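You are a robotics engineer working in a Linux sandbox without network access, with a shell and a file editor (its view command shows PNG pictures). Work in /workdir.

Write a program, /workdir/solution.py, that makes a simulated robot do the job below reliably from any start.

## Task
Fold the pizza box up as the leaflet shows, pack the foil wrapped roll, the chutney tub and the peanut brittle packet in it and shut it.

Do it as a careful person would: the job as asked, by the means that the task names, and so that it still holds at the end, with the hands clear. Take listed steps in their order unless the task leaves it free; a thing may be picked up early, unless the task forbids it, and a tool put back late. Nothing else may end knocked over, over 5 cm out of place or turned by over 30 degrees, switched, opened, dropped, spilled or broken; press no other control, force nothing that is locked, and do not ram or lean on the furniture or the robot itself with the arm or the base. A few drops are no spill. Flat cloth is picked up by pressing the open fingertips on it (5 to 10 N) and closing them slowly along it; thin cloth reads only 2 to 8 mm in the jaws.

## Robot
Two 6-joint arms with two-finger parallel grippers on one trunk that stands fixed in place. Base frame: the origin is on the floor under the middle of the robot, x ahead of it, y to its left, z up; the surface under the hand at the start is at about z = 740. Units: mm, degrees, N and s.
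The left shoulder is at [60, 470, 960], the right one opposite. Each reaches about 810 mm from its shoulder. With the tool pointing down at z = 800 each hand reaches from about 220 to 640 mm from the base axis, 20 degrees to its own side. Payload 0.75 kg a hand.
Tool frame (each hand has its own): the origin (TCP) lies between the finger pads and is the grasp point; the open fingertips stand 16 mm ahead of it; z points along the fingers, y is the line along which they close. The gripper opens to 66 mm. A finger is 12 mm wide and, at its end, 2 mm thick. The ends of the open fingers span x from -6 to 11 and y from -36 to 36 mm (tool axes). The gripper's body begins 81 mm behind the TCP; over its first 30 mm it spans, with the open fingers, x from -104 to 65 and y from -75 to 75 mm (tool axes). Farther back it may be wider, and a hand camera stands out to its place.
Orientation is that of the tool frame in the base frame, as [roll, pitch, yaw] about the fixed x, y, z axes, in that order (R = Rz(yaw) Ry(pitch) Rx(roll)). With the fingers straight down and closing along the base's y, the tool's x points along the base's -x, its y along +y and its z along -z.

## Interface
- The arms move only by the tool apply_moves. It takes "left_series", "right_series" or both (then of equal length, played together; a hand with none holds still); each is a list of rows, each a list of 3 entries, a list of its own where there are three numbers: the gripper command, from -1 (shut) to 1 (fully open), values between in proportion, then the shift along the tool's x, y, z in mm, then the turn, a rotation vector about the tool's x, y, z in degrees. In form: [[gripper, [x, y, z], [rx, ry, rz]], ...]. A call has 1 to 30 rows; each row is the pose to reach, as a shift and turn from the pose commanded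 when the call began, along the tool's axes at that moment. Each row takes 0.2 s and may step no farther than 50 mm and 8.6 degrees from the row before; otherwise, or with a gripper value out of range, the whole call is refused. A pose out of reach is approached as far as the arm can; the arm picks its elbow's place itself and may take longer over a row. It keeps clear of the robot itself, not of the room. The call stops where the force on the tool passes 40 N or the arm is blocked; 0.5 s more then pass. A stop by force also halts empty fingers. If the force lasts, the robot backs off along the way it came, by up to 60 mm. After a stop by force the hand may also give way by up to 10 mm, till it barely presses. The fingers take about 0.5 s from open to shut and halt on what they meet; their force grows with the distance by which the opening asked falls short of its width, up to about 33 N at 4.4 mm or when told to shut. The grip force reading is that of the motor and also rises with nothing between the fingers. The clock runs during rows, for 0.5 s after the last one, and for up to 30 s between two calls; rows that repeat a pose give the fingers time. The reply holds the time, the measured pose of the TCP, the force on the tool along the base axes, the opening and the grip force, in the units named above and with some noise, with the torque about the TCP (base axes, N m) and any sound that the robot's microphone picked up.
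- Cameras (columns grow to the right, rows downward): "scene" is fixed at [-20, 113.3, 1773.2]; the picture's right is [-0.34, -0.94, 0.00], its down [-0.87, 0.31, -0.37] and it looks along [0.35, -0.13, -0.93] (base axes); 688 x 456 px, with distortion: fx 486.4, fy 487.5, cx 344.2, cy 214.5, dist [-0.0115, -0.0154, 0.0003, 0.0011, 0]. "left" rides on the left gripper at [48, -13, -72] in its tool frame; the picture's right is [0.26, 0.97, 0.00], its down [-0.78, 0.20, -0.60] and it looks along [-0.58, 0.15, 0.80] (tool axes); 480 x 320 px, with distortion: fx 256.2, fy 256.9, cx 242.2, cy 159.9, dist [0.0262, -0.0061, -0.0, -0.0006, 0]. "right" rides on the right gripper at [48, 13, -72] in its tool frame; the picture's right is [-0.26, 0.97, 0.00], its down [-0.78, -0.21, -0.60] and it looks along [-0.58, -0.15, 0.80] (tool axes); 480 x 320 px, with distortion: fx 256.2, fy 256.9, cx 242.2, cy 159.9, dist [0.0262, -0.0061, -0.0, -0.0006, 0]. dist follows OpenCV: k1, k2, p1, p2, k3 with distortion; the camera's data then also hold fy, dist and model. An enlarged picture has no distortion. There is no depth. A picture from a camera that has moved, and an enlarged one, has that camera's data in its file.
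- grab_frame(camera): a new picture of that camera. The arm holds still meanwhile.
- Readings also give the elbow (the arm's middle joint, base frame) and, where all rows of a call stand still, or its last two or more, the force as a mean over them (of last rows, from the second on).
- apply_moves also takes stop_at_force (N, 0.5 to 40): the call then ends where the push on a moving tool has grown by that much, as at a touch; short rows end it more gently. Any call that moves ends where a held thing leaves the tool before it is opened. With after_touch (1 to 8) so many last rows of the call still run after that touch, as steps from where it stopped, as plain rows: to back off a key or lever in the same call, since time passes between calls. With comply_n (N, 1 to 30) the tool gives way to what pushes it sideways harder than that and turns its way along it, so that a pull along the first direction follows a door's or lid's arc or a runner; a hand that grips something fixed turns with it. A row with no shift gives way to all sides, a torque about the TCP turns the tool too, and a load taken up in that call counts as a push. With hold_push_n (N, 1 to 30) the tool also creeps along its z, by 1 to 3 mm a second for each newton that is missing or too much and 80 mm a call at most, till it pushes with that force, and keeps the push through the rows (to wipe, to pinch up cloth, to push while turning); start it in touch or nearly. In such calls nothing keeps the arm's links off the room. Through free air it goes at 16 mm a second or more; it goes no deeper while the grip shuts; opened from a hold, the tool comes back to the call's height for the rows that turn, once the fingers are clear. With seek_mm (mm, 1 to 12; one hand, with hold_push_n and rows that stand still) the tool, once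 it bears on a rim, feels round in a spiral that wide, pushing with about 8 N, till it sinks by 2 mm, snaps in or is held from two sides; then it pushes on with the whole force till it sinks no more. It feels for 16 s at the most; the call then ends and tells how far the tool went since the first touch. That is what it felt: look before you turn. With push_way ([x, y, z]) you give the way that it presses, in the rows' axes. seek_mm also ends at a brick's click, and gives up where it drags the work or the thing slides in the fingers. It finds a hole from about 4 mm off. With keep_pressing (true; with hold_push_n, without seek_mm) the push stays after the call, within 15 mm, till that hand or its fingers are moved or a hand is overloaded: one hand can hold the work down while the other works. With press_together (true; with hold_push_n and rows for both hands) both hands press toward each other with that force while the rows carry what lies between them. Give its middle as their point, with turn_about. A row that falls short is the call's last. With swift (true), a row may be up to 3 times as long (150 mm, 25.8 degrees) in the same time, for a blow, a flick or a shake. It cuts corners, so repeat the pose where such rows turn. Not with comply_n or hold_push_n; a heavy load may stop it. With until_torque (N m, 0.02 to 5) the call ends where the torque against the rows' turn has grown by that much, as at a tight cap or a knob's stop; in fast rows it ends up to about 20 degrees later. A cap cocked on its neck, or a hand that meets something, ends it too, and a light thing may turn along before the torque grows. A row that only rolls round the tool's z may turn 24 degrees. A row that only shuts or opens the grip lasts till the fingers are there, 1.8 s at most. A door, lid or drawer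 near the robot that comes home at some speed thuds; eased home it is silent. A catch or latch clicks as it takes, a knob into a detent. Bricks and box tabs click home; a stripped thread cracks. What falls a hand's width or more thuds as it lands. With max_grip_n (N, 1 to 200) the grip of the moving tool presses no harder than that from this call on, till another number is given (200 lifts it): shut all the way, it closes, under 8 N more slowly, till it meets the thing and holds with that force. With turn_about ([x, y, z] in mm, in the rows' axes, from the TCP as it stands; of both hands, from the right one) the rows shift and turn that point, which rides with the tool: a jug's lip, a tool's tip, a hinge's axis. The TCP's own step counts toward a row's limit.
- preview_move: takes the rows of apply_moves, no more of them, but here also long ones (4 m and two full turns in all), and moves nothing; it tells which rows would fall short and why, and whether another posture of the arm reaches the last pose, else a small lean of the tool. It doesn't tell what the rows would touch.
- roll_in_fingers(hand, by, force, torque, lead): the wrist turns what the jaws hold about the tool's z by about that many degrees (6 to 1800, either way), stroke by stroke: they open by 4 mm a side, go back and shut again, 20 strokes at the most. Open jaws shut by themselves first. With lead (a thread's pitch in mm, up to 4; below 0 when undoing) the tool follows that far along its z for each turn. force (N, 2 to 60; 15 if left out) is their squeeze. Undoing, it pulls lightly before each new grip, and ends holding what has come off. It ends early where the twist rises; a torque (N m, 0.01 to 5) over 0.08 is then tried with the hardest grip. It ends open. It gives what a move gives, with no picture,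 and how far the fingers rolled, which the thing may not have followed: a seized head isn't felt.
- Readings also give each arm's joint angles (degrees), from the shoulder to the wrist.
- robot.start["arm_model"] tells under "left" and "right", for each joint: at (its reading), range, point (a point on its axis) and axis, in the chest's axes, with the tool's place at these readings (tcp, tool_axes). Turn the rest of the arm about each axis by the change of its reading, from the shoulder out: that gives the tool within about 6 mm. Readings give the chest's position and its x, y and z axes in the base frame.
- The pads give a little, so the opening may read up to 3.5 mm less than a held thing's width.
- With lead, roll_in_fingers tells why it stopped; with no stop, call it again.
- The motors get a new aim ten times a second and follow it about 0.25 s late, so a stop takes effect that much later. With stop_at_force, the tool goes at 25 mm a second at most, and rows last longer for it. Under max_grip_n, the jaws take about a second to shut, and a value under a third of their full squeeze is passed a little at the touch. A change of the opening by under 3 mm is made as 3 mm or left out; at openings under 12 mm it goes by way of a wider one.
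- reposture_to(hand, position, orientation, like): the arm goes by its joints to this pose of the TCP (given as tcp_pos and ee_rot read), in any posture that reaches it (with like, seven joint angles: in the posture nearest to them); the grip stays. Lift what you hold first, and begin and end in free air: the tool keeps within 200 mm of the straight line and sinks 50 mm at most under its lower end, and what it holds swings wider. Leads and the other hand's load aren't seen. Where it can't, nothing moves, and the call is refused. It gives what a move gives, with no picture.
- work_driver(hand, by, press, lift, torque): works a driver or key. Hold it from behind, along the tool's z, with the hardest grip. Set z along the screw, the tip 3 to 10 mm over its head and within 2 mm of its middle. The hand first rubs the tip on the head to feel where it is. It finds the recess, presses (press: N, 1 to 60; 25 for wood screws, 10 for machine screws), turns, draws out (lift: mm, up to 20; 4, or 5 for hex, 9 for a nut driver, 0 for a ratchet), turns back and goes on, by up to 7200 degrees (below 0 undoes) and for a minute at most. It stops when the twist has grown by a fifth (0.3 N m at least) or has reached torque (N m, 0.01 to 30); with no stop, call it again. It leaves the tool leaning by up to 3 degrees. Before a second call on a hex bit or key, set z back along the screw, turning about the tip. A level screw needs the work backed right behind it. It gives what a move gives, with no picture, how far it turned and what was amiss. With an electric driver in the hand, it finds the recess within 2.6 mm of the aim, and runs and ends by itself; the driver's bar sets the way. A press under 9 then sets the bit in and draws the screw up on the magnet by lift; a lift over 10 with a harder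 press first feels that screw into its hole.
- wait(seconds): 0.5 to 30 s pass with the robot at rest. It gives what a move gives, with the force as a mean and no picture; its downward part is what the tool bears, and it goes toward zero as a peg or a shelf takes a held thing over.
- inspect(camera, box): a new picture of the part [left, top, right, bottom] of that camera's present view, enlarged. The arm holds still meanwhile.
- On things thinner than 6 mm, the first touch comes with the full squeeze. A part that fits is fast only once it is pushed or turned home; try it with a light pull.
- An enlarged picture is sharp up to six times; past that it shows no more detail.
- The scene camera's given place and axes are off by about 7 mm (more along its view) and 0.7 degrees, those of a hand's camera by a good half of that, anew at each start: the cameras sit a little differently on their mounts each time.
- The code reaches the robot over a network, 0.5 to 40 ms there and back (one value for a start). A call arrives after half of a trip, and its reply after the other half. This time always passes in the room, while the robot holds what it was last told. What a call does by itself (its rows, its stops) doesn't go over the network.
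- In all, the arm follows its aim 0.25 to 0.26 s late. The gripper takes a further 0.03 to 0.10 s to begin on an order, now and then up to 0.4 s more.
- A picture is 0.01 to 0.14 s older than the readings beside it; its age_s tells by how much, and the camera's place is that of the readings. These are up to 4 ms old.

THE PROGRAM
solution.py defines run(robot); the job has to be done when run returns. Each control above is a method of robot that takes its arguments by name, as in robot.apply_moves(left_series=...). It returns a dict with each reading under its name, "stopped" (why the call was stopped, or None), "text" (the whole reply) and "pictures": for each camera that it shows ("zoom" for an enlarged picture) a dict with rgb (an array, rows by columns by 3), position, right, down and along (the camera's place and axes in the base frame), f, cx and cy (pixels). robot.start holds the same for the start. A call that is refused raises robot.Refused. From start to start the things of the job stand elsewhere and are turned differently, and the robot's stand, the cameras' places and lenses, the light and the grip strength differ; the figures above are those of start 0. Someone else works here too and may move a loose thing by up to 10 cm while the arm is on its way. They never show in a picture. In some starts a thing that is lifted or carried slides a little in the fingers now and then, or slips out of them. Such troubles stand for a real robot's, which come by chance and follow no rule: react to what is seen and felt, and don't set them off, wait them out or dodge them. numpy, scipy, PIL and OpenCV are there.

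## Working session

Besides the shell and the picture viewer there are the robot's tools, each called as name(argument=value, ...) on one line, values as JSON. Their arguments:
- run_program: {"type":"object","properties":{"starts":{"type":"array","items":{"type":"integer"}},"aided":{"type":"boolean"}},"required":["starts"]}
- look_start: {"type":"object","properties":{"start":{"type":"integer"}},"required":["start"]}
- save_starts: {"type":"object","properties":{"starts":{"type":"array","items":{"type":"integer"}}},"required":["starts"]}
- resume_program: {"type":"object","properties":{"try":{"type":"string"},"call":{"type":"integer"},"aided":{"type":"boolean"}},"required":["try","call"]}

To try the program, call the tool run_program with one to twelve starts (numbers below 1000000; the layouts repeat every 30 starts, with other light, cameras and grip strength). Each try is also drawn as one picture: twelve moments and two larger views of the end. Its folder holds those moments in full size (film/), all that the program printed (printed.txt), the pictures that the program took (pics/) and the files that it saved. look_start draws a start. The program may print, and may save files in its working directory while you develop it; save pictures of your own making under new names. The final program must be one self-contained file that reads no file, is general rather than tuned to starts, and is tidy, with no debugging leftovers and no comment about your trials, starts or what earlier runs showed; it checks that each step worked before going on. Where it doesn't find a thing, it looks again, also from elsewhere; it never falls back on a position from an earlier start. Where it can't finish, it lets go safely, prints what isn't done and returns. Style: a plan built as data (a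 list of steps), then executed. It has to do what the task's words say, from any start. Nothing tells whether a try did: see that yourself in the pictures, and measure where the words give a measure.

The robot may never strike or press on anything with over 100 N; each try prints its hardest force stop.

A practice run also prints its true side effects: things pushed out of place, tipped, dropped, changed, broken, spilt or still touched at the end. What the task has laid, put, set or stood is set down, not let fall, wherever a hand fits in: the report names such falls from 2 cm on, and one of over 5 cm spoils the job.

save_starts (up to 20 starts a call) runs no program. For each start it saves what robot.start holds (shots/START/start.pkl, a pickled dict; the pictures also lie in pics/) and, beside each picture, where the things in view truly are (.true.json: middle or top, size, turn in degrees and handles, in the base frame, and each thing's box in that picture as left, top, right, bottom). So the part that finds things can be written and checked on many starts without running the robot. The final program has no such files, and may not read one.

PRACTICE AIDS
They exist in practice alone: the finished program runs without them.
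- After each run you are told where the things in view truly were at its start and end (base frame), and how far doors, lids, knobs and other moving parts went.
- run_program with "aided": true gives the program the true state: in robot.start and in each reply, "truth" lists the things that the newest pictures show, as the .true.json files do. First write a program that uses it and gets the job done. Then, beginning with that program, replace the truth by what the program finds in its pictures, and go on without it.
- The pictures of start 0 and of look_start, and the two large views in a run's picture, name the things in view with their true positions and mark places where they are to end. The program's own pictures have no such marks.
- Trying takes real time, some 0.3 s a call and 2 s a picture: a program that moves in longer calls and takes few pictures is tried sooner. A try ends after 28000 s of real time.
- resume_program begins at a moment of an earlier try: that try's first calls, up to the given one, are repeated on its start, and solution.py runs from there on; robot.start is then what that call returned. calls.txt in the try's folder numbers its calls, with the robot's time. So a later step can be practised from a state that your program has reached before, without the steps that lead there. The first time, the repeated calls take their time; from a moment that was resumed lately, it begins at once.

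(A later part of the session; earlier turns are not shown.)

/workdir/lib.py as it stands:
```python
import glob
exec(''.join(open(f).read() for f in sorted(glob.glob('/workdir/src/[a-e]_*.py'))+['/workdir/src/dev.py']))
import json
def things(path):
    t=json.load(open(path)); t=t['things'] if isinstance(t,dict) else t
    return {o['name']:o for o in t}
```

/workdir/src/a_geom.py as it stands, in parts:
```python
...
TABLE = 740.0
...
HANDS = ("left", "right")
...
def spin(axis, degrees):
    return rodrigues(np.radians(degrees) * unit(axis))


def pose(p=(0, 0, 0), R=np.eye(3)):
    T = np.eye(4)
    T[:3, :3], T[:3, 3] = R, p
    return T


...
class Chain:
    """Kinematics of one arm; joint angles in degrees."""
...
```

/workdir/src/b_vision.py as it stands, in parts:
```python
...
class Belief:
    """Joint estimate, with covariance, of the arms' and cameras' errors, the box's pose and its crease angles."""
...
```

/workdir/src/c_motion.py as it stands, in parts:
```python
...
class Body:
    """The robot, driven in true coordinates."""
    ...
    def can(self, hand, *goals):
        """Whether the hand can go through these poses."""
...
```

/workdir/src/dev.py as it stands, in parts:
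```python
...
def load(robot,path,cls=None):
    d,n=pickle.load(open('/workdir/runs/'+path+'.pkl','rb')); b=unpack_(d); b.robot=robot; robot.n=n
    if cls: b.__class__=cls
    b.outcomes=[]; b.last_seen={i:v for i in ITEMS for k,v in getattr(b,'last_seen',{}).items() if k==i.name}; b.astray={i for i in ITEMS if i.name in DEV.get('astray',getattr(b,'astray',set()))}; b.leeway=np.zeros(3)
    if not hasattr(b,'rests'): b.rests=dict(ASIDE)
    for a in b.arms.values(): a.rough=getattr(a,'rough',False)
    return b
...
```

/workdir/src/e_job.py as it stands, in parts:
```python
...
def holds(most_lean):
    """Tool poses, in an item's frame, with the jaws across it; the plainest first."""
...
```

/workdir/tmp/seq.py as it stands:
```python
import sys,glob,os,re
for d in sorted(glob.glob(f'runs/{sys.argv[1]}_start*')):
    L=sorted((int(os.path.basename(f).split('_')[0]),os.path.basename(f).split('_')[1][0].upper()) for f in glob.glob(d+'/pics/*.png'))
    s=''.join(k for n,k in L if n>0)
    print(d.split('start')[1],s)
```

run_program(starts=[126,127,128,129,130,131,132,133,134,135,136,137])

```text
start 126: the program ran to its end; ended at 1975 s after 932 calls; force stops 0; side effects: none; picture: runs/117_start126/film.png
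truly, at the start (base frame, mm): pizza box middle [445.0, -153.0, 741.0], turned 171.0 degrees; foil wrapped roll middle [532.0, 95.0, 752.0], turned 56.0 degrees; pizza box inside top [445.0, -154.0, 743.0], turned 171.0 degrees; chutney tub middle [352.0, 74.0, 752.0], turned -47.0 degrees; peanut brittle packet middle [390.0, 207.0, 749.0], turned -50.0 degrees; pizza box right side middle [339.0, -137.0, 741.0], turned to -0.0 degrees (shut 90.0, open 0.0); pizza box right front ear middle [356.0, -25.0, 741.0], turned to -0.0 degrees (shut 90.0, open 0.0); pizza box inner wall middle [471.0, 15.0, 741.0], turned to -0.0 degrees (shut 90.0, open 0.0); pizza box right back ear middle [322.0, -247.0, 741.0], turned to 0.0 degrees (shut 90.0, open 0.0); pizza box wall top middle [466.0, -13.0, 741.0], turned to -0.0 degrees (shut 90.0, open 0.0); pizza box front wall middle [462.0, -42.0, 741.0], turned to -0.0 degrees (shut 90.0, open 0.0); pizza box back wall middle [428.0, -264.0, 741.0], turned to -0.0 degrees (shut 90.0, open 0.0); pizza box left side middle [551.0, -169.0, 741.0], turned to -0.0 degrees (shut 90.0, open 0.0); pizza box right lid wing middle [316.0, -358.0, 741.0], turned to 0.0 degrees (shut 90.0, open 0.0); pizza box left front ear middle [568.0, -58.0, 741.0], turned to -0.0 degrees (shut 90.0, open 0.0); pizza box left back ear middle [534.0, -279.0, 741.0], turned to 0.0 degrees (shut 90.0, open 0.0)
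truly, at the end (base frame, mm): pizza box middle [373.0, 47.0, 741.0], turned -179.0 degrees; pizza box wall top middle [372.0, 130.0, 792.0], turned to 92.4 degrees (shut 90.0, open 0.0); pizza box front wall middle [372.0, 134.0, 767.0], turned to 89.5 degrees (shut 90.0, open 0.0)
truly, parts that move: pizza box right side turns from 90 (shut) to 0 (open) degrees: -0 at the start, -0 to 141.6 on the way, 89.5 at the end; pizza box right front ear turns from 90 (shut) to 0 (open) degrees: -0 at the start, -14.5 to 144 on the way, 89.6 at the end; pizza box inner wall turns from 90 (shut) to 0 (open) degrees: -0 at the start, -0 to 132.9 on the way, 88.1 at the end; pizza box right back ear turns from 90 (shut) to 0 (open) degrees: 0 at the start, -14.5 to 143.1 on the way, 89.7 at the end; pizza box wall top turns from 90 (shut) to 0 (open) degrees: -0 at the start, -0.4 to 93.9 on the way, 92.4 at the end; pizza box front wall turns from 90 (shut) to 0 (open) degrees: -0 at the start, -0.2 to 90.6 on the way, 89.5 at the end; pizza box back wall turns from 90 (shut) to 0 (open) degrees: -0 at the start, -1.1 to 90.5 on the way, 87.5 at the end; pizza box left side turns from 90 (shut) to 0 (open) degrees: -0 at the start, -0 to 140.9 on the way, 89.5 at the end
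The box is folded, packed and shut.

start 127: the program ran to its end; ended at 1804 s after 816 calls; force stops 1, the hardest at 40 N; side effects: none; picture: runs/117_start127/film.png
truly, at the start (base frame, mm): pizza box middle [381.0, -192.0, 741.0], turned 150.0 degrees; foil wrapped roll middle [437.0, 108.0, 752.0], turned 105.0 degrees; pizza box inside top [380.0, -193.0, 743.0], turned 150.0 degrees; chutney tub middle [355.0, 216.0, 752.0], turned 121.0 degrees; peanut brittle packet middle [298.0, 75.0, 749.0], turned 148.0 degrees; pizza box front wall middle [437.0, -95.0, 741.0], turned to -0.0 degrees (shut 90.0, open 0.0); pizza box right side middle [288.0, -137.0, 741.0], turned to -0.0 degrees (shut 90.0, open 0.0); pizza box wall top middle [452.0, -70.0, 741.0], turned to -0.0 degrees (shut 90.0, open 0.0); pizza box left side middle [473.0, -246.0, 741.0], turned to -0.0 degrees (shut 90.0, open 0.0); pizza box right front ear middle [345.0, -40.0, 741.0], turned to -0.0 degrees (shut 90.0, open 0.0); pizza box back wall middle [324.0, -288.0, 741.0], turned to -0.0 degrees (shut 90.0, open 0.0); pizza box inner wall middle [466.0, -45.0, 741.0], turned to -0.0 degrees (shut 90.0, open 0.0); pizza box left front ear middle [530.0, -149.0, 741.0], turned to -0.0 degrees (shut 90.0, open 0.0); pizza box right back ear middle [232.0, -234.0, 741.0], turned to 0.0 degrees (shut 90.0, open 0.0); pizza box left back ear middle [416.0, -342.0, 741.0], turned to 0.0 degrees (shut 90.0, open 0.0); leaflet middle [657.0, -202.0, 873.0], turned -98.0 degrees
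truly, at the end (base frame, mm): pizza box middle [372.0, 47.0, 741.0], turned -180.0 degrees; pizza box wall top middle [372.0, 131.0, 792.0], turned to 90.9 degrees (shut 90.0, open 0.0); pizza box right front ear middle [319.0, 131.0, 767.0], turned to 89.6 degrees (shut 90.0, open 0.0); pizza box front wall middle [372.0, 134.0, 767.0], turned to 89.5 degrees (shut 90.0, open 0.0)
truly, parts that move: pizza box front wall turns from 90 (shut) to 0 (open) degrees: -0 at the start, -0.2 to 90.6 on the way, 89.5 at the end; pizza box right side turns from 90 (shut) to 0 (open) degrees: -0 at the start, -0 to 142.4 on the way, 89.4 at the end; pizza box wall top turns from 90 (shut) to 0 (open) degrees: -0 at the start, -0.6 to 93.9 on the way, 90.9 at the end; pizza box left side turns from 90 (shut) to 0 (open) degrees: -0 at the start, -0 to 140.8 on the way, 89.4 at the end; pizza box right front ear turns from 90 (shut) to 0 (open) degrees: -0 at the start, -17.1 to 144.2 on the way, 89.6 at the end; pizza box back wall turns from 90 (shut) to 0 (open) degrees: -0 at the start, -1.1 to 90.5 on the way, 88.8 at the end; pizza box inner wall turns from 90 (shut) to 0 (open) degrees: -0 at the start, -0 to 140.2 on the way, 89.6 at the end; pizza box left front ear turns from 90 (shut) to 0 (open) degrees: -0 at the start, -12.9 to 143.8 on the way, 89.6 at the end
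The box is folded, packed and shut.

start 128: the program ran to its end; ended at 1811 s after 841 calls; force stops 1, the hardest at 40 N; side effects: none; picture: runs/117_start128/film.png
truly, at the start (base frame, mm): pizza box middle [357.0, -74.0, 741.0], turned -172.0 degrees; foil wrapped roll middle [578.0, 120.0, 752.0], turned 4.0 degrees; pizza box inside top [358.0, -76.0, 743.0], turned -172.0 degrees; chutney tub middle [468.0, 161.0, 752.0], turned -41.0 degrees; peanut brittle packet middle [299.0, 203.0, 749.0], turned -84.0 degrees; pizza box back wall middle [373.0, -186.0, 741.0], turned to -0.0 degrees (shut 90.0, open 0.0); pizza box right side middle [251.0, -90.0, 741.0], turned to -0.0 degrees (shut 90.0, open 0.0); pizza box right back ear middle [267.0, -200.0, 741.0], turned to 0.0 degrees (shut 90.0, open 0.0); pizza box left side middle [463.0, -59.0, 741.0], turned to -0.0 degrees (shut 90.0, open 0.0); pizza box front wall middle [341.0, 37.0, 741.0], turned to -0.0 degrees (shut 90.0, open 0.0); pizza box left back ear middle [479.0, -170.0, 741.0], turned to 0.0 degrees (shut 90.0, open 0.0); pizza box right front ear middle [235.0, 22.0, 741.0], turned to -0.0 degrees (shut 90.0, open 0.0); pizza box wall top middle [337.0, 65.0, 741.0], turned to -0.0 degrees (shut 90.0, open 0.0); pizza box left front ear middle [447.0, 52.0, 741.0], turned to -0.0 degrees (shut 90.0, open 0.0); pizza box lid middle [389.0, -291.0, 741.0], turned to 0.0 degrees (shut 90.0, open 0.0); pizza box inner wall middle [333.0, 93.0, 741.0], turned to -0.0 degrees (shut 90.0, open 0.0)
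truly, at the end (base frame, mm): pizza box middle [372.0, 46.0, 741.0], turned 180.0 degrees; pizza box wall top middle [373.0, 129.0, 792.0], turned to 93.9 degrees (shut 90.0, open 0.0); pizza box right front ear middle [320.0, 130.0, 767.0], turned to 89.6 degrees (shut 90.0, open 0.0); pizza box front wall middle [373.0, 133.0, 767.0], turned to 89.5 degrees (shut 90.0, open 0.0)
truly, parts that move: pizza box back wall turns from 90 (shut) to 0 (open) degrees: -0 at the start, -1.4 to 90.5 on the way, 87.5 at the end; pizza box right side turns from 90 (shut) to 0 (open) degrees: -0 at the start, -0 to 141.8 on the way, 89.7 at the end; pizza box right back ear turns from 90 (shut) to 0 (open) degrees: 0 at the start, -14.9 to 147.9 on the way, 89.6 at the end; pizza box left side turns from 90 (shut) to 0 (open) degrees: -0 at the start, -0 to 140.9 on the way, 89.7 at the end; pizza box front wall turns from 90 (shut) to 0 (open) degrees: -0 at the start, -0.2 to 90.6 on the way, 89.5 at the end; pizza box left back ear turns from 90 (shut) to 0 (open) degrees: 0 at the start, -13.1 to 146.5 on the way, 89.6 at the end; pizza box right front ear turns from 90 (shut) to 0 (open) degrees: -0 at the start, -14.9 to 144.3 on the way, 89.6 at the end; pizza box wall top turns from 90 (shut) to 0 (open) degrees: -0 at the start, -0.5 to 94.2 on the way, 93.9 at the end
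The box is folded, packed and shut.

start 129: the program ran to its end; ended at 1773 s after 809 calls; force stops 0; side effects: none; picture: runs/117_start129/film.png
truly, at the start (base frame, mm): pizza box middle [277.0, -153.0, 741.0], turned -171.0 degrees; foil wrapped roll middle [505.0, 9.0, 752.0], turned -13.0 degrees; pizza box inside top [277.0, -155.0, 743.0], turned -171.0 degrees; chutney tub middle [289.0, 113.0, 752.0], turned 10.0 degrees; peanut brittle packet middle [394.0, 191.0, 749.0], turned -137.0 degrees; pizza box left back ear middle [400.0, -248.0, 741.0], turned to 0.0 degrees (shut 90.0, open 0.0); pizza box left lid wing middle [406.0, -359.0, 741.0], turned to 0.0 degrees (shut 90.0, open 0.0); pizza box back wall middle [294.0, -264.0, 741.0], turned to -0.0 degrees (shut 90.0, open 0.0); pizza box left side middle [383.0, -137.0, 741.0], turned to -0.0 degrees (shut 90.0, open 0.0); pizza box lid middle [310.0, -370.0, 741.0], turned to 0.0 degrees (shut 90.0, open 0.0); pizza box inner wall middle [251.0, 14.0, 741.0], turned to -0.0 degrees (shut 90.0, open 0.0); pizza box wall top middle [256.0, -14.0, 741.0], turned to -0.0 degrees (shut 90.0, open 0.0); leaflet middle [700.0, -159.0, 873.0], turned -92.0 degrees; pizza box front wall middle [260.0, -42.0, 741.0], turned to -0.0 degrees (shut 90.0, open 0.0); pizza box lid flap middle [326.0, -471.0, 741.0], turned to 0.0 degrees (shut 90.0, open 0.0); pizza box left front ear middle [366.0, -26.0, 741.0], turned to -0.0 degrees (shut 90.0, open 0.0)
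truly, at the end (base frame, mm): pizza box middle [373.0, 45.0, 741.0], turned 180.0 degrees; pizza box wall top middle [374.0, 129.0, 792.0], turned to 91.2 degrees (shut 90.0, open 0.0); pizza box right front ear middle [321.0, 129.0, 767.0], turned to 89.6 degrees (shut 90.0, open 0.0); pizza box front wall middle [374.0, 132.0, 767.0], turned to 89.5 degrees (shut 90.0, open 0.0)
truly, parts that move: pizza box left back ear turns from 90 (shut) to 0 (open) degrees: 0 at the start, -12.6 to 144.8 on the way, 89.4 at the end; pizza box left lid wing turns from 90 (shut) to 0 (open) degrees: 0 at the start, 0 to 154.9 on the way, 90.7 at the end; pizza box back wall turns from 90 (shut) to 0 (open) degrees: -0 at the start, -1.3 to 90.5 on the way, 87.7 at the end; pizza box left side turns from 90 (shut) to 0 (open) degrees: -0 at the start, -0 to 140.7 on the way, 89.4 at the end; pizza box lid turns from 90 (shut) to 0 (open) degrees: 0 at the start, -1.4 to 92.7 on the way, 92.7 at the end; pizza box inner wall turns from 90 (shut) to 0 (open) degrees: -0 at the start, -0 to 142 on the way, 89.3 at the end; pizza box wall top turns from 90 (shut) to 0 (open) degrees: -0 at the start, -0.7 to 93.7 on the way, 91.2 at the end; pizza box front wall turns from 90 (shut) to 0 (open) degrees: -0 at the start, -0.2 to 90.7 on the way, 89.5 at the end
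The box is folded, packed and shut.

start 130: the program ran to its end; ended at 1739 s after 806 calls; force stops 0; side effects: none; picture: runs/117_start130/film.png
truly, at the start (base frame, mm): pizza box middle [451.0, -312.0, 741.0], turned 175.0 degrees; foil wrapped roll middle [543.0, 10.0, 752.0], turned -71.0 degrees; pizza box inside top [451.0, -314.0, 743.0], turned 175.0 degrees; chutney tub middle [329.0, -65.0, 752.0], turned 83.0 degrees; peanut brittle packet middle [321.0, 198.0, 749.0], turned -89.0 degrees; pizza box right side middle [344.0, -303.0, 741.0], turned to -0.0 degrees (shut 90.0, open 0.0); pizza box right front ear middle [354.0, -191.0, 741.0], turned to -0.0 degrees (shut 90.0, open 0.0); pizza box front wall middle [460.0, -201.0, 741.0], turned to -0.0 degrees (shut 90.0, open 0.0); pizza box wall top middle [463.0, -172.0, 741.0], turned to -0.0 degrees (shut 90.0, open 0.0); pizza box right back ear middle [335.0, -415.0, 741.0], turned to 0.0 degrees (shut 90.0, open 0.0); pizza box back wall middle [442.0, -424.0, 741.0], turned to -0.0 degrees (shut 90.0, open 0.0); pizza box inner wall middle [465.0, -143.0, 741.0], turned to -0.0 degrees (shut 90.0, open 0.0); pizza box left side middle [558.0, -321.0, 741.0], turned to -0.0 degrees (shut 90.0, open 0.0); pizza box left front ear middle [567.0, -209.0, 741.0], turned to -0.0 degrees (shut 90.0, open 0.0); pizza box left back ear middle [548.0, -433.0, 741.0], turned to 0.0 degrees (shut 90.0, open 0.0); pizza box lid middle [433.0, -531.0, 741.0], turned to 0.0 degrees (shut 90.0, open 0.0)
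truly, at the end (base frame, mm): pizza box middle [368.0, 46.0, 741.0], turned -179.0 degrees; foil wrapped roll middle [622.0, -15.0, 752.0], turned -67.0 degrees; pizza box inside top [368.0, 44.0, 743.0], turned -179.0 degrees; chutney tub middle [415.0, 219.0, 752.0], turned 24.0 degrees; peanut brittle packet middle [319.0, 211.0, 749.0], turned -180.0 degrees; pizza box lid flap middle [371.0, -206.0, 896.0], turned to 57.2 degrees (shut 90.0, open 0.0); pizza box wall top middle [367.0, 129.0, 793.0], turned to 83.9 degrees (shut 90.0, open 0.0); pizza box front wall middle [367.0, 132.0, 767.0], turned to 89.5 degrees (shut 90.0, open 0.0)
truly, parts that move: pizza box right side turns from 90 (shut) to 0 (open) degrees: -0 at the start, -0 to 142.6 on the way, 88.9 at the end; pizza box right front ear turns from 90 (shut) to 0 (open) degrees: -0 at the start, -17.6 to 144.1 on the way, 89.6 at the end; pizza box front wall turns from 90 (shut) to 0 (open) degrees: -0 at the start, -0.2 to 90.7 on the way, 89.5 at the end; pizza box wall top turns from 90 (shut) to 0 (open) degrees: -0 at the start, -0.5 to 90.9 on the way, 83.9 at the end; pizza box right back ear turns from 90 (shut) to 0 (open) degrees: 0 at the start, -17.6 to 145.5 on the way, 84.7 at the end; pizza box back wall turns from 90 (shut) to 0 (open) degrees: -0 at the start, -1.3 to 87.7 on the way, 38.7 at the end; pizza box inner wall turns from 90 (shut) to 0 (open) degrees: -0 at the start, -0 to 142.3 on the way, 95.3 at the end; pizza box left side turns from 90 (shut) to 0 (open) degrees: -0 at the start, -0 to 140.4 on the way, 88.9 at the end
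Could not pack the foil wrapped roll: there is no way to put the foil wrapped roll aside.
Not done: pack the foil wrapped roll; pack the chutney tub; pack the peanut brittle packet; shut the lid; press the shut box's tabs home

start 131: the program ran to its end; ended at 1907 s after 864 calls; force stops 0; side effects: none; picture: runs/117_start131/film.png
truly, at the start (base frame, mm): pizza box middle [383.0, -116.0, 741.0], turned 176.0 degrees; foil wrapped roll middle [588.0, 205.0, 752.0], turned 161.0 degrees; pizza box inside top [383.0, -118.0, 743.0], turned 176.0 degrees; chutney tub middle [416.0, 208.0, 752.0], turned -101.0 degrees; peanut brittle packet middle [579.0, 107.0, 749.0], turned 173.0 degrees; pizza box right side middle [276.0, -109.0, 741.0], turned to -0.0 degrees (shut 90.0, open 0.0); pizza box right back ear middle [269.0, -220.0, 741.0], turned to 0.0 degrees (shut 90.0, open 0.0); pizza box back wall middle [375.0, -228.0, 741.0], turned to -0.0 degrees (shut 90.0, open 0.0); pizza box right front ear middle [284.0, 3.0, 741.0], turned to -0.0 degrees (shut 90.0, open 0.0); pizza box front wall middle [390.0, -4.0, 741.0], turned to -0.0 degrees (shut 90.0, open 0.0); pizza box left side middle [490.0, -123.0, 741.0], turned to -0.0 degrees (shut 90.0, open 0.0); pizza box inner wall middle [394.0, 53.0, 741.0], turned to -0.0 degrees (shut 90.0, open 0.0); pizza box wall top middle [392.0, 25.0, 741.0], turned to -0.0 degrees (shut 90.0, open 0.0); pizza box left back ear middle [482.0, -235.0, 741.0], turned to 0.0 degrees (shut 90.0, open 0.0); pizza box right lid wing middle [271.0, -332.0, 741.0], turned to 0.0 degrees (shut 90.0, open 0.0); pizza box lid middle [368.0, -335.0, 741.0], turned to 0.0 degrees (shut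 90.0, open 0.0)
truly, at the end (base frame, mm): pizza box middle [370.0, 49.0, 741.0], turned 180.0 degrees; pizza box wall top middle [370.0, 132.0, 792.0], turned to 93.9 degrees (shut 90.0, open 0.0); pizza box front wall middle [370.0, 136.0, 767.0], turned to 89.5 degrees (shut 90.0, open 0.0)
truly, parts that move: pizza box right side turns from 90 (shut) to 0 (open) degrees: -0 at the start, -0 to 141.1 on the way, 89.7 at the end; pizza box right back ear turns from 90 (shut) to 0 (open) degrees: 0 at the start, -13.5 to 145.6 on the way, 89.4 at the end; pizza box back wall turns from 90 (shut) to 0 (open) degrees: -0 at the start, -1.3 to 90.5 on the way, 87.8 at the end; pizza box right front ear turns from 90 (shut) to 0 (open) degrees: -0 at the start, -13.6 to 145.2 on the way, 89.6 at the end; pizza box front wall turns from 90 (shut) to 0 (open) degrees: -0 at the start, -0.2 to 90.7 on the way, 89.5 at the end; pizza box left side turns from 90 (shut) to 0 (open) degrees: -0 at the start, -0 to 140 on the way, 89.7 at the end; pizza box inner wall turns from 90 (shut) to 0 (open) degrees: -0 at the start, -0 to 143.9 on the way, 86.6 at the end; pizza box wall top turns from 90 (shut) to 0 (open) degrees: -0 at the start, -0.5 to 93.9 on the way, 93.9 at the end
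The box is folded, packed and shut.

start 132: the program ran to its end; ended at 1853 s after 871 calls; force stops 1, the hardest at 40 N; side effects: none; picture: runs/117_start132/film.png
truly, at the start (base frame, mm): pizza box middle [351.0, -114.0, 741.0], turned 169.0 degrees; foil wrapped roll middle [561.0, 100.0, 752.0], turned -66.0 degrees; pizza box inside top [350.0, -115.0, 743.0], turned 169.0 degrees; chutney tub middle [433.0, 130.0, 752.0], turned 48.0 degrees; peanut brittle packet middle [314.0, 213.0, 749.0], turned 140.0 degrees; pizza box right side middle [246.0, -93.0, 741.0], turned to -0.0 degrees (shut 90.0, open 0.0); pizza box back wall middle [328.0, -224.0, 741.0], turned to -0.0 degrees (shut 90.0, open 0.0); pizza box front wall middle [373.0, -4.0, 741.0], turned to -0.0 degrees (shut 90.0, open 0.0); pizza box left side middle [456.0, -135.0, 741.0], turned to -0.0 degrees (shut 90.0, open 0.0); pizza box right back ear middle [224.0, -202.0, 741.0], turned to 0.0 degrees (shut 90.0, open 0.0); pizza box right front ear middle [268.0, 18.0, 741.0], turned to -0.0 degrees (shut 90.0, open 0.0); pizza box wall top middle [379.0, 25.0, 741.0], turned to -0.0 degrees (shut 90.0, open 0.0); pizza box left back ear middle [433.0, -245.0, 741.0], turned to 0.0 degrees (shut 90.0, open 0.0); pizza box left front ear middle [478.0, -25.0, 741.0], turned to -0.0 degrees (shut 90.0, open 0.0); pizza box inner wall middle [384.0, 52.0, 741.0], turned to -0.0 degrees (shut 90.0, open 0.0); pizza box lid middle [307.0, -329.0, 741.0], turned to 0.0 degrees (shut 90.0, open 0.0)
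truly, at the end (base frame, mm): pizza box middle [369.0, 40.0, 741.0], turned 179.0 degrees; pizza box wall top middle [370.0, 124.0, 792.0], turned to 92.5 degrees (shut 90.0, open 0.0); pizza box right front ear middle [318.0, 125.0, 767.0], turned to 89.6 degrees (shut 90.0, open 0.0); pizza box front wall middle [370.0, 127.0, 767.0], turned to 89.5 degrees (shut 90.0, open 0.0)
truly, parts that move: pizza box right side turns from 90 (shut) to 0 (open) degrees: -0 at the start, -0 to 141.7 on the way, 89.5 at the end; pizza box back wall turns from 90 (shut) to 0 (open) degrees: -0 at the start, -1.2 to 90.5 on the way, 88.6 at the end; pizza box front wall turns from 90 (shut) to 0 (open) degrees: -0 at the start, -0.2 to 90.7 on the way, 89.5 at the end; pizza box left side turns from 90 (shut) to 0 (open) degrees: -0 at the start, -0 to 140.1 on the way, 89.5 at the end; pizza box right back ear turns from 90 (shut) to 0 (open) degrees: 0 at the start, -14.8 to 147.6 on the way, 89.5 at the end; pizza box right front ear turns from 90 (shut) to 0 (open) degrees: -0 at the start, -14.8 to 143.4 on the way, 89.6 at the end; pizza box wall top turns from 90 (shut) to 0 (open) degrees: -0 at the start, -0.6 to 92.5 on the way, 92.5 at the end; pizza box left back ear turns from 90 (shut) to 0 (open) degrees: 0 at the start, -11.4 to 145.1 on the way, 89.5 at the end
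The box is folded, packed and shut.

start 133: the program ran to its end; ended at 1768 s after 804 calls; force stops 0; side effects: none; picture: runs/117_start133/film.png
truly, at the start (base frame, mm): pizza box middle [279.0, -183.0, 741.0], turned -154.0 degrees; foil wrapped roll middle [420.0, 125.0, 752.0], turned -85.0 degrees; pizza box inside top [280.0, -184.0, 743.0], turned -154.0 degrees; chutney tub middle [400.0, 248.0, 752.0], turned 36.0 degrees; peanut brittle packet middle [286.0, 116.0, 749.0], turned -137.0 degrees; pizza box front wall middle [230.0, -82.0, 741.0], turned to -0.0 degrees (shut 90.0, open 0.0); pizza box wall top middle [217.0, -56.0, 741.0], turned to -0.0 degrees (shut 90.0, open 0.0); pizza box left front ear middle [326.0, -34.0, 741.0], turned to -0.0 degrees (shut 90.0, open 0.0); pizza box inner wall middle [205.0, -30.0, 741.0], turned to -0.0 degrees (shut 90.0, open 0.0); pizza box left side middle [376.0, -135.0, 741.0], turned to -0.0 degrees (shut 90.0, open 0.0); pizza box right side middle [183.0, -230.0, 741.0], turned to 0.0 degrees (shut 90.0, open 0.0); pizza box back wall middle [329.0, -283.0, 741.0], turned to -0.0 degrees (shut 90.0, open 0.0); pizza box left back ear middle [425.0, -236.0, 741.0], turned to 0.0 degrees (shut 90.0, open 0.0); pizza box right back ear middle [233.0, -330.0, 741.0], turned to 0.0 degrees (shut 90.0, open 0.0); pizza box lid middle [376.0, -379.0, 741.0], turned to 0.0 degrees (shut 90.0, open 0.0); pizza box left lid wing middle [464.0, -340.0, 741.0], turned to 0.0 degrees (shut 90.0, open 0.0)
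truly, at the end (base frame, mm): pizza box middle [375.0, 46.0, 741.0], turned -180.0 degrees; leaflet middle [617.0, -354.0, 873.0], turned -91.0 degrees; pizza box wall top middle [375.0, 129.0, 792.0], turned to 94.4 degrees (shut 90.0, open 0.0); pizza box front wall middle [375.0, 133.0, 767.0], turned to 89.5 degrees (shut 90.0, open 0.0)
truly, parts that move: pizza box front wall turns from 90 (shut) to 0 (open) degrees: -0 at the start, -0.2 to 90.6 on the way, 89.5 at the end; pizza box wall top turns from 90 (shut) to 0 (open) degrees: -0 at the start, -0.5 to 94.4 on the way, 94.4 at the end; pizza box left front ear turns from 90 (shut) to 0 (open) degrees: -0 at the start, -12.6 to 143.3 on the way, 89.6 at the end; pizza box inner wall turns from 90 (shut) to 0 (open) degrees: -0 at the start, -0 to 140.2 on the way, 86.1 at the end; pizza box left side turns from 90 (shut) to 0 (open) degrees: -0 at the start, -0 to 140.7 on the way, 89.7 at the end; pizza box right side turns from 90 (shut) to 0 (open) degrees: 0 at the start, 0 to 141.4 on the way, 89.7 at the end; pizza box back wall turns from 90 (shut) to 0 (open) degrees: -0 at the start, -1.1 to 90.5 on the way, 87.5 at the end; pizza box left back ear turns from 90 (shut) to 0 (open) degrees: 0 at the start, -12.5 to 145.6 on the way, 89.6 at the end
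The box is folded, packed and shut.

start 134: the program ran to its end; ended at 186 s after 112 calls; force stops 0; side effects: none; picture: runs/117_start134/film.png
truly, at the start (base frame, mm): pizza box middle [410.0, -250.0, 741.0], turned -150.0 degrees; foil wrapped roll middle [494.0, 48.0, 752.0], turned -174.0 degrees; pizza box inside top [410.0, -251.0, 743.0], turned -150.0 degrees; chutney tub middle [293.0, -22.0, 752.0], turned 48.0 degrees; peanut brittle packet middle [476.0, 177.0, 749.0], turned -72.0 degrees; pizza box right side middle [316.0, -303.0, 741.0], turned to -0.0 degrees (shut 90.0, open 0.0); pizza box inner wall middle [326.0, -102.0, 741.0], turned to -0.0 degrees (shut 90.0, open 0.0); pizza box back wall middle [465.0, -347.0, 741.0], turned to -0.0 degrees (shut 90.0, open 0.0); pizza box front wall middle [354.0, -152.0, 741.0], turned to -0.0 degrees (shut 90.0, open 0.0); pizza box right back ear middle [372.0, -400.0, 741.0], turned to 0.0 degrees (shut 90.0, open 0.0); pizza box right front ear middle [261.0, -205.0, 741.0], turned to -0.0 degrees (shut 90.0, open 0.0); pizza box left front ear middle [447.0, -99.0, 741.0], turned to -0.0 degrees (shut 90.0, open 0.0); pizza box wall top middle [340.0, -127.0, 741.0], turned to -0.0 degrees (shut 90.0, open 0.0); pizza box left side middle [503.0, -196.0, 741.0], turned to -0.0 degrees (shut 90.0, open 0.0); pizza box left back ear middle [558.0, -294.0, 741.0], turned to 0.0 degrees (shut 90.0, open 0.0); pizza box lid middle [518.0, -440.0, 741.0], turned to 0.0 degrees (shut 90.0, open 0.0)
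truly, at the end (base frame, mm): pizza box middle [410.0, -250.0, 741.0], turned -150.0 degrees; foil wrapped roll middle [571.0, 244.0, 752.0], turned -97.0 degrees; pizza box inside top [410.0, -251.0, 743.0], turned -150.0 degrees; chutney tub middle [446.0, 268.0, 752.0], turned 93.0 degrees; peanut brittle packet middle [476.0, 177.0, 749.0], turned -72.0 degrees; pizza box right lid wing middle [436.0, -491.0, 741.0], turned to 0.0 degrees (shut 90.0, open 0.0); pizza box right back ear middle [372.0, -400.0, 741.0], turned to 0.0 degrees (shut 90.0, open 0.0); pizza box right side middle [316.0, -303.0, 741.0], turned to -0.0 degrees (shut 90.0, open 0.0); pizza box lid middle [518.0, -440.0, 741.0], turned to 0.0 degrees (shut 90.0, open 0.0); pizza box back wall middle [465.0, -347.0, 741.0], turned to -0.0 degrees (shut 90.0, open 0.0); pizza box lid flap middle [569.0, -529.0, 741.0], turned to 0.0 degrees (shut 90.0, open 0.0); pizza box right front ear middle [261.0, -205.0, 741.0], turned to -0.0 degrees (shut 90.0, open 0.0)
truly, parts that move: pizza box right side turns from 90 (shut) to 0 (open) degrees: -0 at the start, -0 to -0 on the way, -0 at the end; pizza box inner wall turns from 90 (shut) to 0 (open) degrees: -0 at the start, -0 to -0 on the way, -0 at the end; pizza box back wall turns from 90 (shut) to 0 (open) degrees: -0 at the start, -0 to -0 on the way, -0 at the end; pizza box front wall turns from 90 (shut) to 0 (open) degrees: -0 at the start, -0 to -0 on the way, -0 at the end; pizza box right back ear turns from 90 (shut) to 0 (open) degrees: 0 at the start, 0 to 0 on the way, 0 at the end; pizza box right front ear turns from 90 (shut) to 0 (open) degrees: -0 at the start, -0 to -0 on the way, -0 at the end; pizza box left front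 ear turns from 90 (shut) to 0 (open) degrees: -0 at the start, -0 to -0 on the way, -0 at the end; pizza box wall top turns from 90 (shut) to 0 (open) degrees: -0 at the start, -0 to -0 on the way, -0 at the end
Could not put the peanut brittle packet out of the way: there is no way to put the peanut brittle packet aside.
Not done: put the peanut brittle packet out of the way; slide the blank into place; check the arms at the working place; loosen the inner wall; fold the near side up; fold the far side up; turn the back ears in; turn the front ears in; bend the creases of the front wall; fold the front wall up; fold the inner wall down into its slots; slide the box on; press the tabs home; fold the near wing in; fold the far wing in; fold the flap in; press the tabs home again; fold the back wall up; pack the foil wrapped roll; pack the chutney tub; pack the peanut brittle packet; shut the lid; press the shut box's tabs home

start 135: the program ran to its end; ended at 1837 s after 872 calls; force stops 1, the hardest at 47 N; side effects: none; picture: runs/117_start135/film.png
truly, at the start (base frame, mm): pizza box middle [327.0, -214.0, 741.0], turned 176.0 degrees; foil wrapped roll middle [442.0, 170.0, 752.0], turned -71.0 degrees; pizza box inside top [326.0, -216.0, 743.0], turned 176.0 degrees; chutney tub middle [386.0, 30.0, 752.0], turned -7.0 degrees; peanut brittle packet middle [248.0, 192.0, 749.0], turned -26.0 degrees; pizza box front wall middle [334.0, -102.0, 741.0], turned to -0.0 degrees (shut 90.0, open 0.0); pizza box wall top middle [336.0, -73.0, 741.0], turned to -0.0 degrees (shut 90.0, open 0.0); pizza box right front ear middle [227.0, -95.0, 741.0], turned to -0.0 degrees (shut 90.0, open 0.0); pizza box inner wall middle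 [337.0, -45.0, 741.0], turned to -0.0 degrees (shut 90.0, open 0.0); pizza box right side middle [220.0, -207.0, 741.0], turned to -0.0 degrees (shut 90.0, open 0.0); pizza box left front ear middle [441.0, -109.0, 741.0], turned to -0.0 degrees (shut 90.0, open 0.0); pizza box left side middle [433.0, -221.0, 741.0], turned to -0.0 degrees (shut 90.0, open 0.0); pizza box back wall middle [319.0, -326.0, 741.0], turned to -0.0 degrees (shut 90.0, open 0.0); pizza box right back ear middle [213.0, -319.0, 741.0], turned to 0.0 degrees (shut 90.0, open 0.0); pizza box left back ear middle [426.0, -333.0, 741.0], turned to 0.0 degrees (shut 90.0, open 0.0); leaflet middle [626.0, -267.0, 873.0], turned -99.0 degrees
truly, at the end (base frame, mm): pizza box middle [375.0, 42.0, 741.0], turned 179.0 degrees; pizza box wall top middle [376.0, 125.0, 792.0], turned to 91.7 degrees (shut 90.0, open 0.0)
truly, parts that move: pizza box front wall turns from 90 (shut) to 0 (open) degrees: -0 at the start, -0.3 to 90.6 on the way, 89.5 at the end; pizza box wall top turns from 90 (shut) to 0 (open) degrees: -0 at the start, -2 to 91.8 on the way, 91.7 at the end; pizza box right front ear turns from 90 (shut) to 0 (open) degrees: -0 at the start, -13.3 to 143.5 on the way, 89.6 at the end; pizza box inner wall turns from 90 (shut) to 0 (open) degrees: -0 at the start, -0 to 140.4 on the way, 88.8 at the end; pizza box right side turns from 90 (shut) to 0 (open) degrees: -0 at the start, -0 to 141 on the way, 89.4 at the end; pizza box left front ear turns from 90 (shut) to 0 (open) degrees: -0 at the start, -10.6 to 143.9 on the way, 89.6 at the end; pizza box left side turns from 90 (shut) to 0 (open) degrees: -0 at the start, -0 to 139.7 on the way, 89.4 at the end; pizza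 box back wall turns from 90 (shut) to 0 (open) degrees: -0 at the start, -1.3 to 90.5 on the way, 87.6 at the end
The box is folded, packed and shut.

start 136: the program ran to its end; ended at 1836 s after 846 calls; force stops 0; side effects: none; picture: runs/117_start136/film.png
truly, at the start (base frame, mm): pizza box middle [300.0, -158.0, 741.0], turned 169.0 degrees; foil wrapped roll middle [477.0, 59.0, 752.0], turned -162.0 degrees; pizza box inside top [299.0, -159.0, 743.0], turned 169.0 degrees; chutney tub middle [277.0, 141.0, 752.0], turned -104.0 degrees; peanut brittle packet middle [492.0, 228.0, 749.0], turned 106.0 degrees; pizza box left side middle [405.0, -178.0, 741.0], turned to -0.0 degrees (shut 90.0, open 0.0); pizza box left back ear middle [383.0, -288.0, 741.0], turned to 0.0 degrees (shut 90.0, open 0.0); pizza box back wall middle [278.0, -268.0, 741.0], turned to -0.0 degrees (shut 90.0, open 0.0); pizza box left front ear middle [426.0, -68.0, 741.0], turned to -0.0 degrees (shut 90.0, open 0.0); pizza box front wall middle [321.0, -47.0, 741.0], turned to -0.0 degrees (shut 90.0, open 0.0); pizza box wall top middle [327.0, -19.0, 741.0], turned to -0.0 degrees (shut 90.0, open 0.0); pizza box right side middle [195.0, -137.0, 741.0], turned to -0.0 degrees (shut 90.0, open 0.0); pizza box inner wall middle [332.0, 9.0, 741.0], turned to -0.0 degrees (shut 90.0, open 0.0); pizza box left lid wing middle [352.0, -395.0, 741.0], turned to 0.0 degrees (shut 90.0, open 0.0); pizza box right back ear middle [173.0, -247.0, 741.0], turned to 0.0 degrees (shut 90.0, open 0.0); leaflet middle [654.0, -193.0, 873.0], turned -90.0 degrees
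truly, at the end (base frame, mm): pizza box middle [376.0, 42.0, 741.0], turned 180.0 degrees; pizza box wall top middle [376.0, 125.0, 792.0], turned to 90.8 degrees (shut 90.0, open 0.0); pizza box right front ear middle [324.0, 126.0, 767.0], turned to 89.6 degrees (shut 90.0, open 0.0)
truly, parts that move: pizza box left side turns from 90 (shut) to 0 (open) degrees: -0 at the start, -0 to 140.6 on the way, 89.4 at the end; pizza box left back ear turns from 90 (shut) to 0 (open) degrees: 0 at the start, -12.4 to 147.9 on the way, 89.4 at the end; pizza box back wall turns from 90 (shut) to 0 (open) degrees: -0 at the start, -1.1 to 90.5 on the way, 87.5 at the end; pizza box left front ear turns from 90 (shut) to 0 (open) degrees: -0 at the start, -12.5 to 143 on the way, 89.6 at the end; pizza box front wall turns from 90 (shut) to 0 (open) degrees: -0 at the start, -0.2 to 90.6 on the way, 89.5 at the end; pizza box wall top turns from 90 (shut) to 0 (open) degrees: -0 at the start, -0.4 to 94 on the way, 90.8 at the end; pizza box right side turns from 90 (shut) to 0 (open) degrees: -0 at the start, -0 to 140.6 on the way, 89.4 at the end; pizza box inner wall turns from 90 (shut) to 0 (open) degrees: -0 at the start, -0 to 139 on the way, 89.7 at the end
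The box is folded, packed and shut.

start 137: the program ran to its end; ended at 1871 s after 847 calls; force stops 0; side effects: none; picture: runs/117_start137/film.png
truly, at the start (base frame, mm): pizza box middle [390.0, -135.0, 741.0], turned 153.0 degrees; foil wrapped roll middle [609.0, 164.0, 752.0], turned 8.0 degrees; pizza box inside top [389.0, -136.0, 743.0], turned 153.0 degrees; chutney tub middle [403.0, 207.0, 752.0], turned -120.0 degrees; peanut brittle packet middle [313.0, 93.0, 749.0], turned -36.0 degrees; pizza box right front ear middle [345.0, 14.0, 741.0], turned to -0.0 degrees (shut 90.0, open 0.0); pizza box right side middle [294.0, -86.0, 741.0], turned to -0.0 degrees (shut 90.0, open 0.0); pizza box right back ear middle [244.0, -186.0, 741.0], turned to 0.0 degrees (shut 90.0, open 0.0); pizza box back wall middle [340.0, -235.0, 741.0], turned to -0.0 degrees (shut 90.0, open 0.0); pizza box inner wall middle [466.0, 17.0, 741.0], turned to -0.0 degrees (shut 90.0, open 0.0); pizza box wall top middle [454.0, -9.0, 741.0], turned to -0.0 degrees (shut 90.0, open 0.0); pizza box front wall middle [441.0, -34.0, 741.0], turned to -0.0 degrees (shut 90.0, open 0.0); pizza box left side middle [486.0, -183.0, 741.0], turned to -0.0 degrees (shut 90.0, open 0.0); pizza box left back ear middle [435.0, -283.0, 741.0], turned to 0.0 degrees (shut 90.0, open 0.0); pizza box right lid wing middle [203.0, -290.0, 741.0], turned to 0.0 degrees (shut 90.0, open 0.0); pizza box lid middle [291.0, -330.0, 741.0], turned to -0.0 degrees (shut 90.0, open 0.0)
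truly, at the end (base frame, mm): pizza box middle [373.0, 45.0, 741.0], turned -180.0 degrees; pizza box wall top middle [372.0, 128.0, 792.0], turned to 91.9 degrees (shut 90.0, open 0.0); pizza box right front ear middle [320.0, 128.0, 767.0], turned to 89.6 degrees (shut 90.0, open 0.0); pizza box front wall middle [372.0, 131.0, 767.0], turned to 89.5 degrees (shut 90.0, open 0.0)
truly, parts that move: pizza box right front ear turns from 90 (shut) to 0 (open) degrees: -0 at the start, -7.3 to 143.3 on the way, 89.6 at the end; pizza box right side turns from 90 (shut) to 0 (open) degrees: -0 at the start, -0 to 138.1 on the way, 89.5 at the end; pizza box right back ear turns from 90 (shut) to 0 (open) degrees: 0 at the start, -7.3 to 146.7 on the way, 89.4 at the end; pizza box back wall turns from 90 (shut) to 0 (open) degrees: -0 at the start, -1.2 to 90.5 on the way, 87.6 at the end; pizza box inner wall turns from 90 (shut) to 0 (open) degrees: -0 at the start, -0 to 140.6 on the way, 88.6 at the end; pizza box wall top turns from 90 (shut) to 0 (open) degrees: -0 at the start, -0.5 to 92.1 on the way, 91.9 at the end; pizza box front wall turns from 90 (shut) to 0 (open) degrees: -0 at the start, -0.2 to 90.6 on the way, 89.5 at the end; pizza box left side turns from 90 (shut) to 0 (open) degrees: -0 at the start, -0 to 140.3 on the way, 89.5 at the end
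The box is folded, packed and shut.
```

```bash
cd /workdir
python3 tmp/seq.py 117; python3 -c "
import cv2,numpy as np,glob,os
def S(n): return sorted(glob.glob('runs/117_start%d/pics/*_scene.png'%n),key=lambda f:int(os.path.basename(f).split('_')[0]))
a=[cv2.imread(f) for f in (S(130)[1],S(130)[-1])]; b=[cv2.imread(f) for f in (S(134)[1],S(134)[-1])]
cv2.imwrite('tmp/v.png',np.vstack([np.hstack(a),np.hstack(b)]))"
```

```text
126 SZLLLRRRZSLZSLZSLSSLSSLSZZLLLRRRZLZZLZRZRZZRZRZRZZRZZRZZLZZZLZZLZZLZSLSSSZZRZRZZRZRZRZRZZRZZRZRZZRZZZZZZSLZSLLLZLSLZLSLZLZZLZZ
127 SZLLLRRRZSLSSSLSZZZLLLRRRZLZZLZRZRZZRZZRZRZZRZZRZZLZZZLZZLZZLZSSSZZRZRZZRZRZRZZRZRZRZZRZZZZZZSLZLSLZLSLZSLLLZLZZLZZ
128 SZLLLRRRZSLSSLSSLSZZLLLRRRZLZLZRZRZZRZZRZRZRZRZRZZRZZZRZZLZZZLZZLZZLZSSSZZRZRZZRZRZRZZRZRZRZZRZZZZZZSLZLSLZLSLZLZZLZZ
129 SZLLLRRRZSLSSLSSLSZLLLRRRZLZLZRZRZZRZZRZRZZRZZRZZLZZZLZZLZZLZSSSZZRZRZZZRZRZRZRZZRZRZRZZRZZZZZZSLZLSLZLSLZLZZLZZ
130 SZLLLRRRZSLZSSLSSLSZZLLLRRRZLZZLZRZRZZRZRZRZRZRZRZZRZZZRZZLZZZLZZLZZLZSSSZZRZRZZZRZRZRZRZZRZRZRZZRZZZZZZSLLZSLLZSLLZSLLZSLLZSLLZ
131 SZLLLRRRZSLLSLSSLLSLZLLLRRRZLZLZRZRZZRZZRZRZZRZZRZZLZZZLZZLZZLZSLSSLZZRZRZZZRZRZRZZRZRZRZZRZZZZZZSLLZLSLLZLSLLLZLZZLZZ
132 SZLLLRRRZSLSSLSSLSZZLLLRRRZLZLZRZRZZZRZRZRZZRZRZRZZRZZZRZZLZZZLZZLZZLZSSSZZRZRZZZRZRZRZZRZRZRZZRZZZZZZSLZLSLZLSLZLZZLZZ
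133 SZLLLRRRZSLSSSLLSZZLLLRRRZLZLZRZRZZRZZRZRZZRZZZRZZLZZZLZZLZZLZSSSZZRZZRZZRZZRZRZZRZZRZRZZRZZZZZZSLZLSLZLSLZLZZLZZ
134 SZLLLRRRZSLZSLZSLSSLSSZSZSZSZSZ
135 SZLLLRRRZSLSSLSSLSZLLLRRRZLZLZZLZRZRZZRZZRZRZZRZZZRZZLZZZLZZLZZLZSSSZZRZRZZZRZZRZRZRZZRZZRZRZZRZZZZZZSLZLSLZLSLZLZZLZZ
136 SZLLLRRRZSLSSLSSZZZLLLRRRZLZLZRZRZZRZZRZRZZRZZZRZZLZZZLZZLZZLZSSSZZRZRZZRZRZRZRZRZZZRZRZRZZRZZZZZZSLZLSLZLSLZLZZLZZ
137 SZLLLRRRZSSLSSLSZZZZLLLRRRZLZLZRZRZZZRZRZRZZRZZZRZZLZZZLZZLZZLZSSSZZRZRZZRZZRZRZRZRZZZRZRZRZZRZZZZZZSLZLSLZLSLZLZZLZZ
```

View /workdir/tmp/v.png

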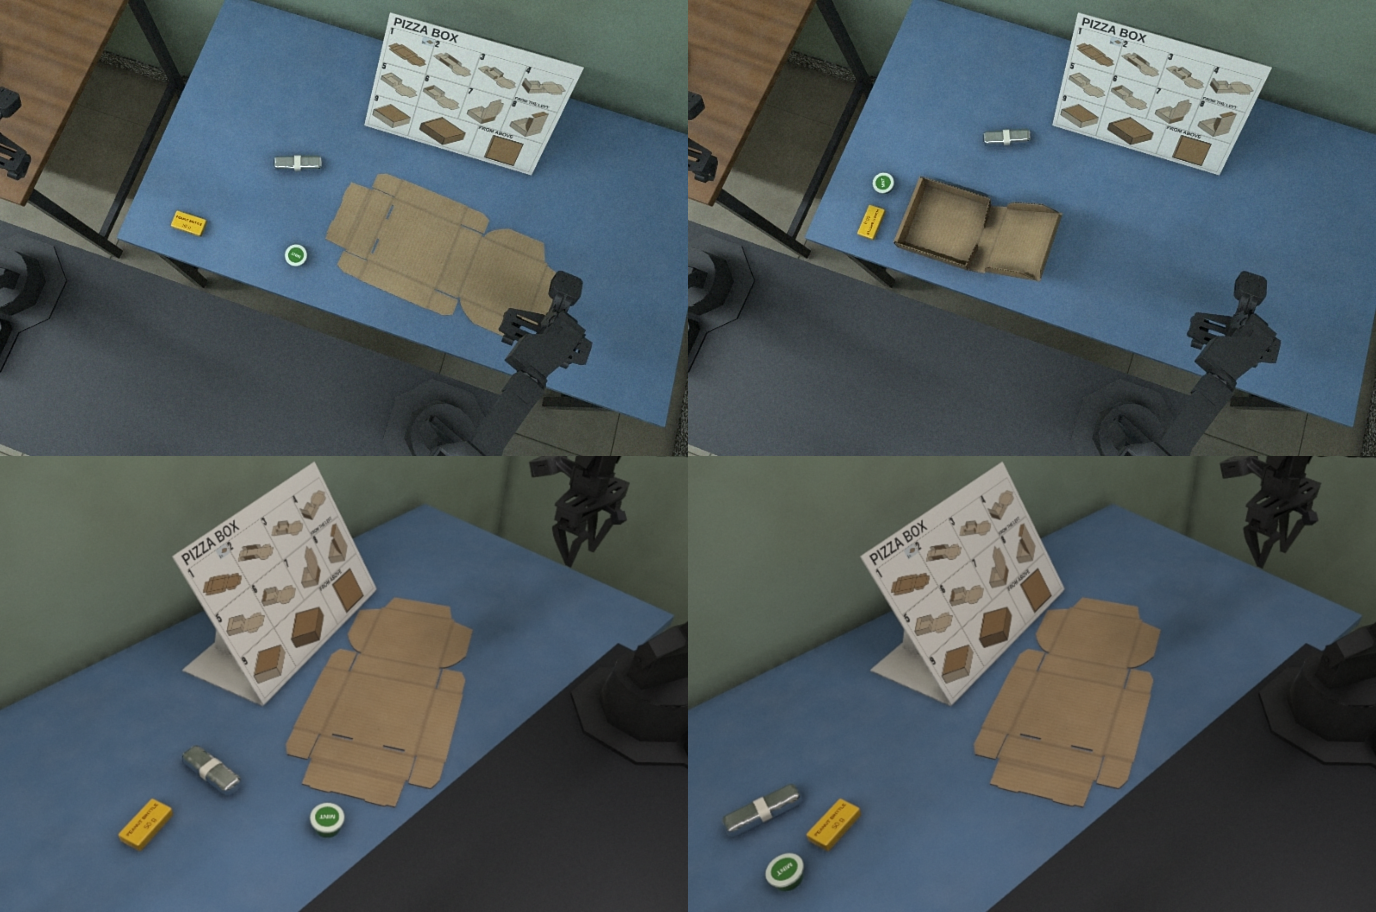

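```bash
cd /workdir && cat > tmp/reach.py <<'E'
import sys; sys.path.insert(0,'/workdir')
from lib import *
st=pickle.load(open('shots/0/start.pkl','rb')); chest=np.array(st['chest position'],float)
b=Body.__new__(Body); b.chains={h:Chain(st['arm_model'][h],chest) for h in HANDS}; b.belief=Belief(b.chains); b.leaflet=np.zeros((0,2))
sh=b.chains['left'].points[1]; d0=spin(Z,-41)@X
def far(options,ang,lift):
    best=0
    for H in options:
        for t in (0,180):
            d=max(best,600)
            while True:
                W=pose((*(sh+(d+6)*d0)[:2],TABLE),spin(Z,-41+ang+t))
                if not b.can('left',W@H,pose(lift*Z)@W@H): break
                d+=6; best=d
    return best
plain=list(holds(40))
steep=[H for H in plain if abs(H[0,2])>.4]
sets={'plain':(plain,70),
 'offset40':([pose((o,0,0))@H for H in steep for o in (-40,40)],20),
 'off+skew':([pose((o,0,0),spin(Z,s))@H for H in steep for o in (-40,40) for s in (-30,0,30)],20),
 'off20+skew':([pose((o,0,0),spin(Z,s))@H for H in steep for o in (-20,20) for s in (-25,0,25)],20)}
for k,(o,l) in sets.items(): print(k,len(o),[far(o,a,l) for a in (0,20,40,60,75,90)],flush=True)
E
time python3 tmp/reach.py
```

```text
plain 35 [708, 714, 714, 690, 666, 660]
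offset40 40 [744, 750, 744, 708, 672, 648]
off+skew 120 [756, 750, 744, 732, 714, 696]
off20+skew 120 [738, 732, 726, 726, 708, 684]
real	0m22.445s
user	0m22.551s
sys	0m0.044s
```

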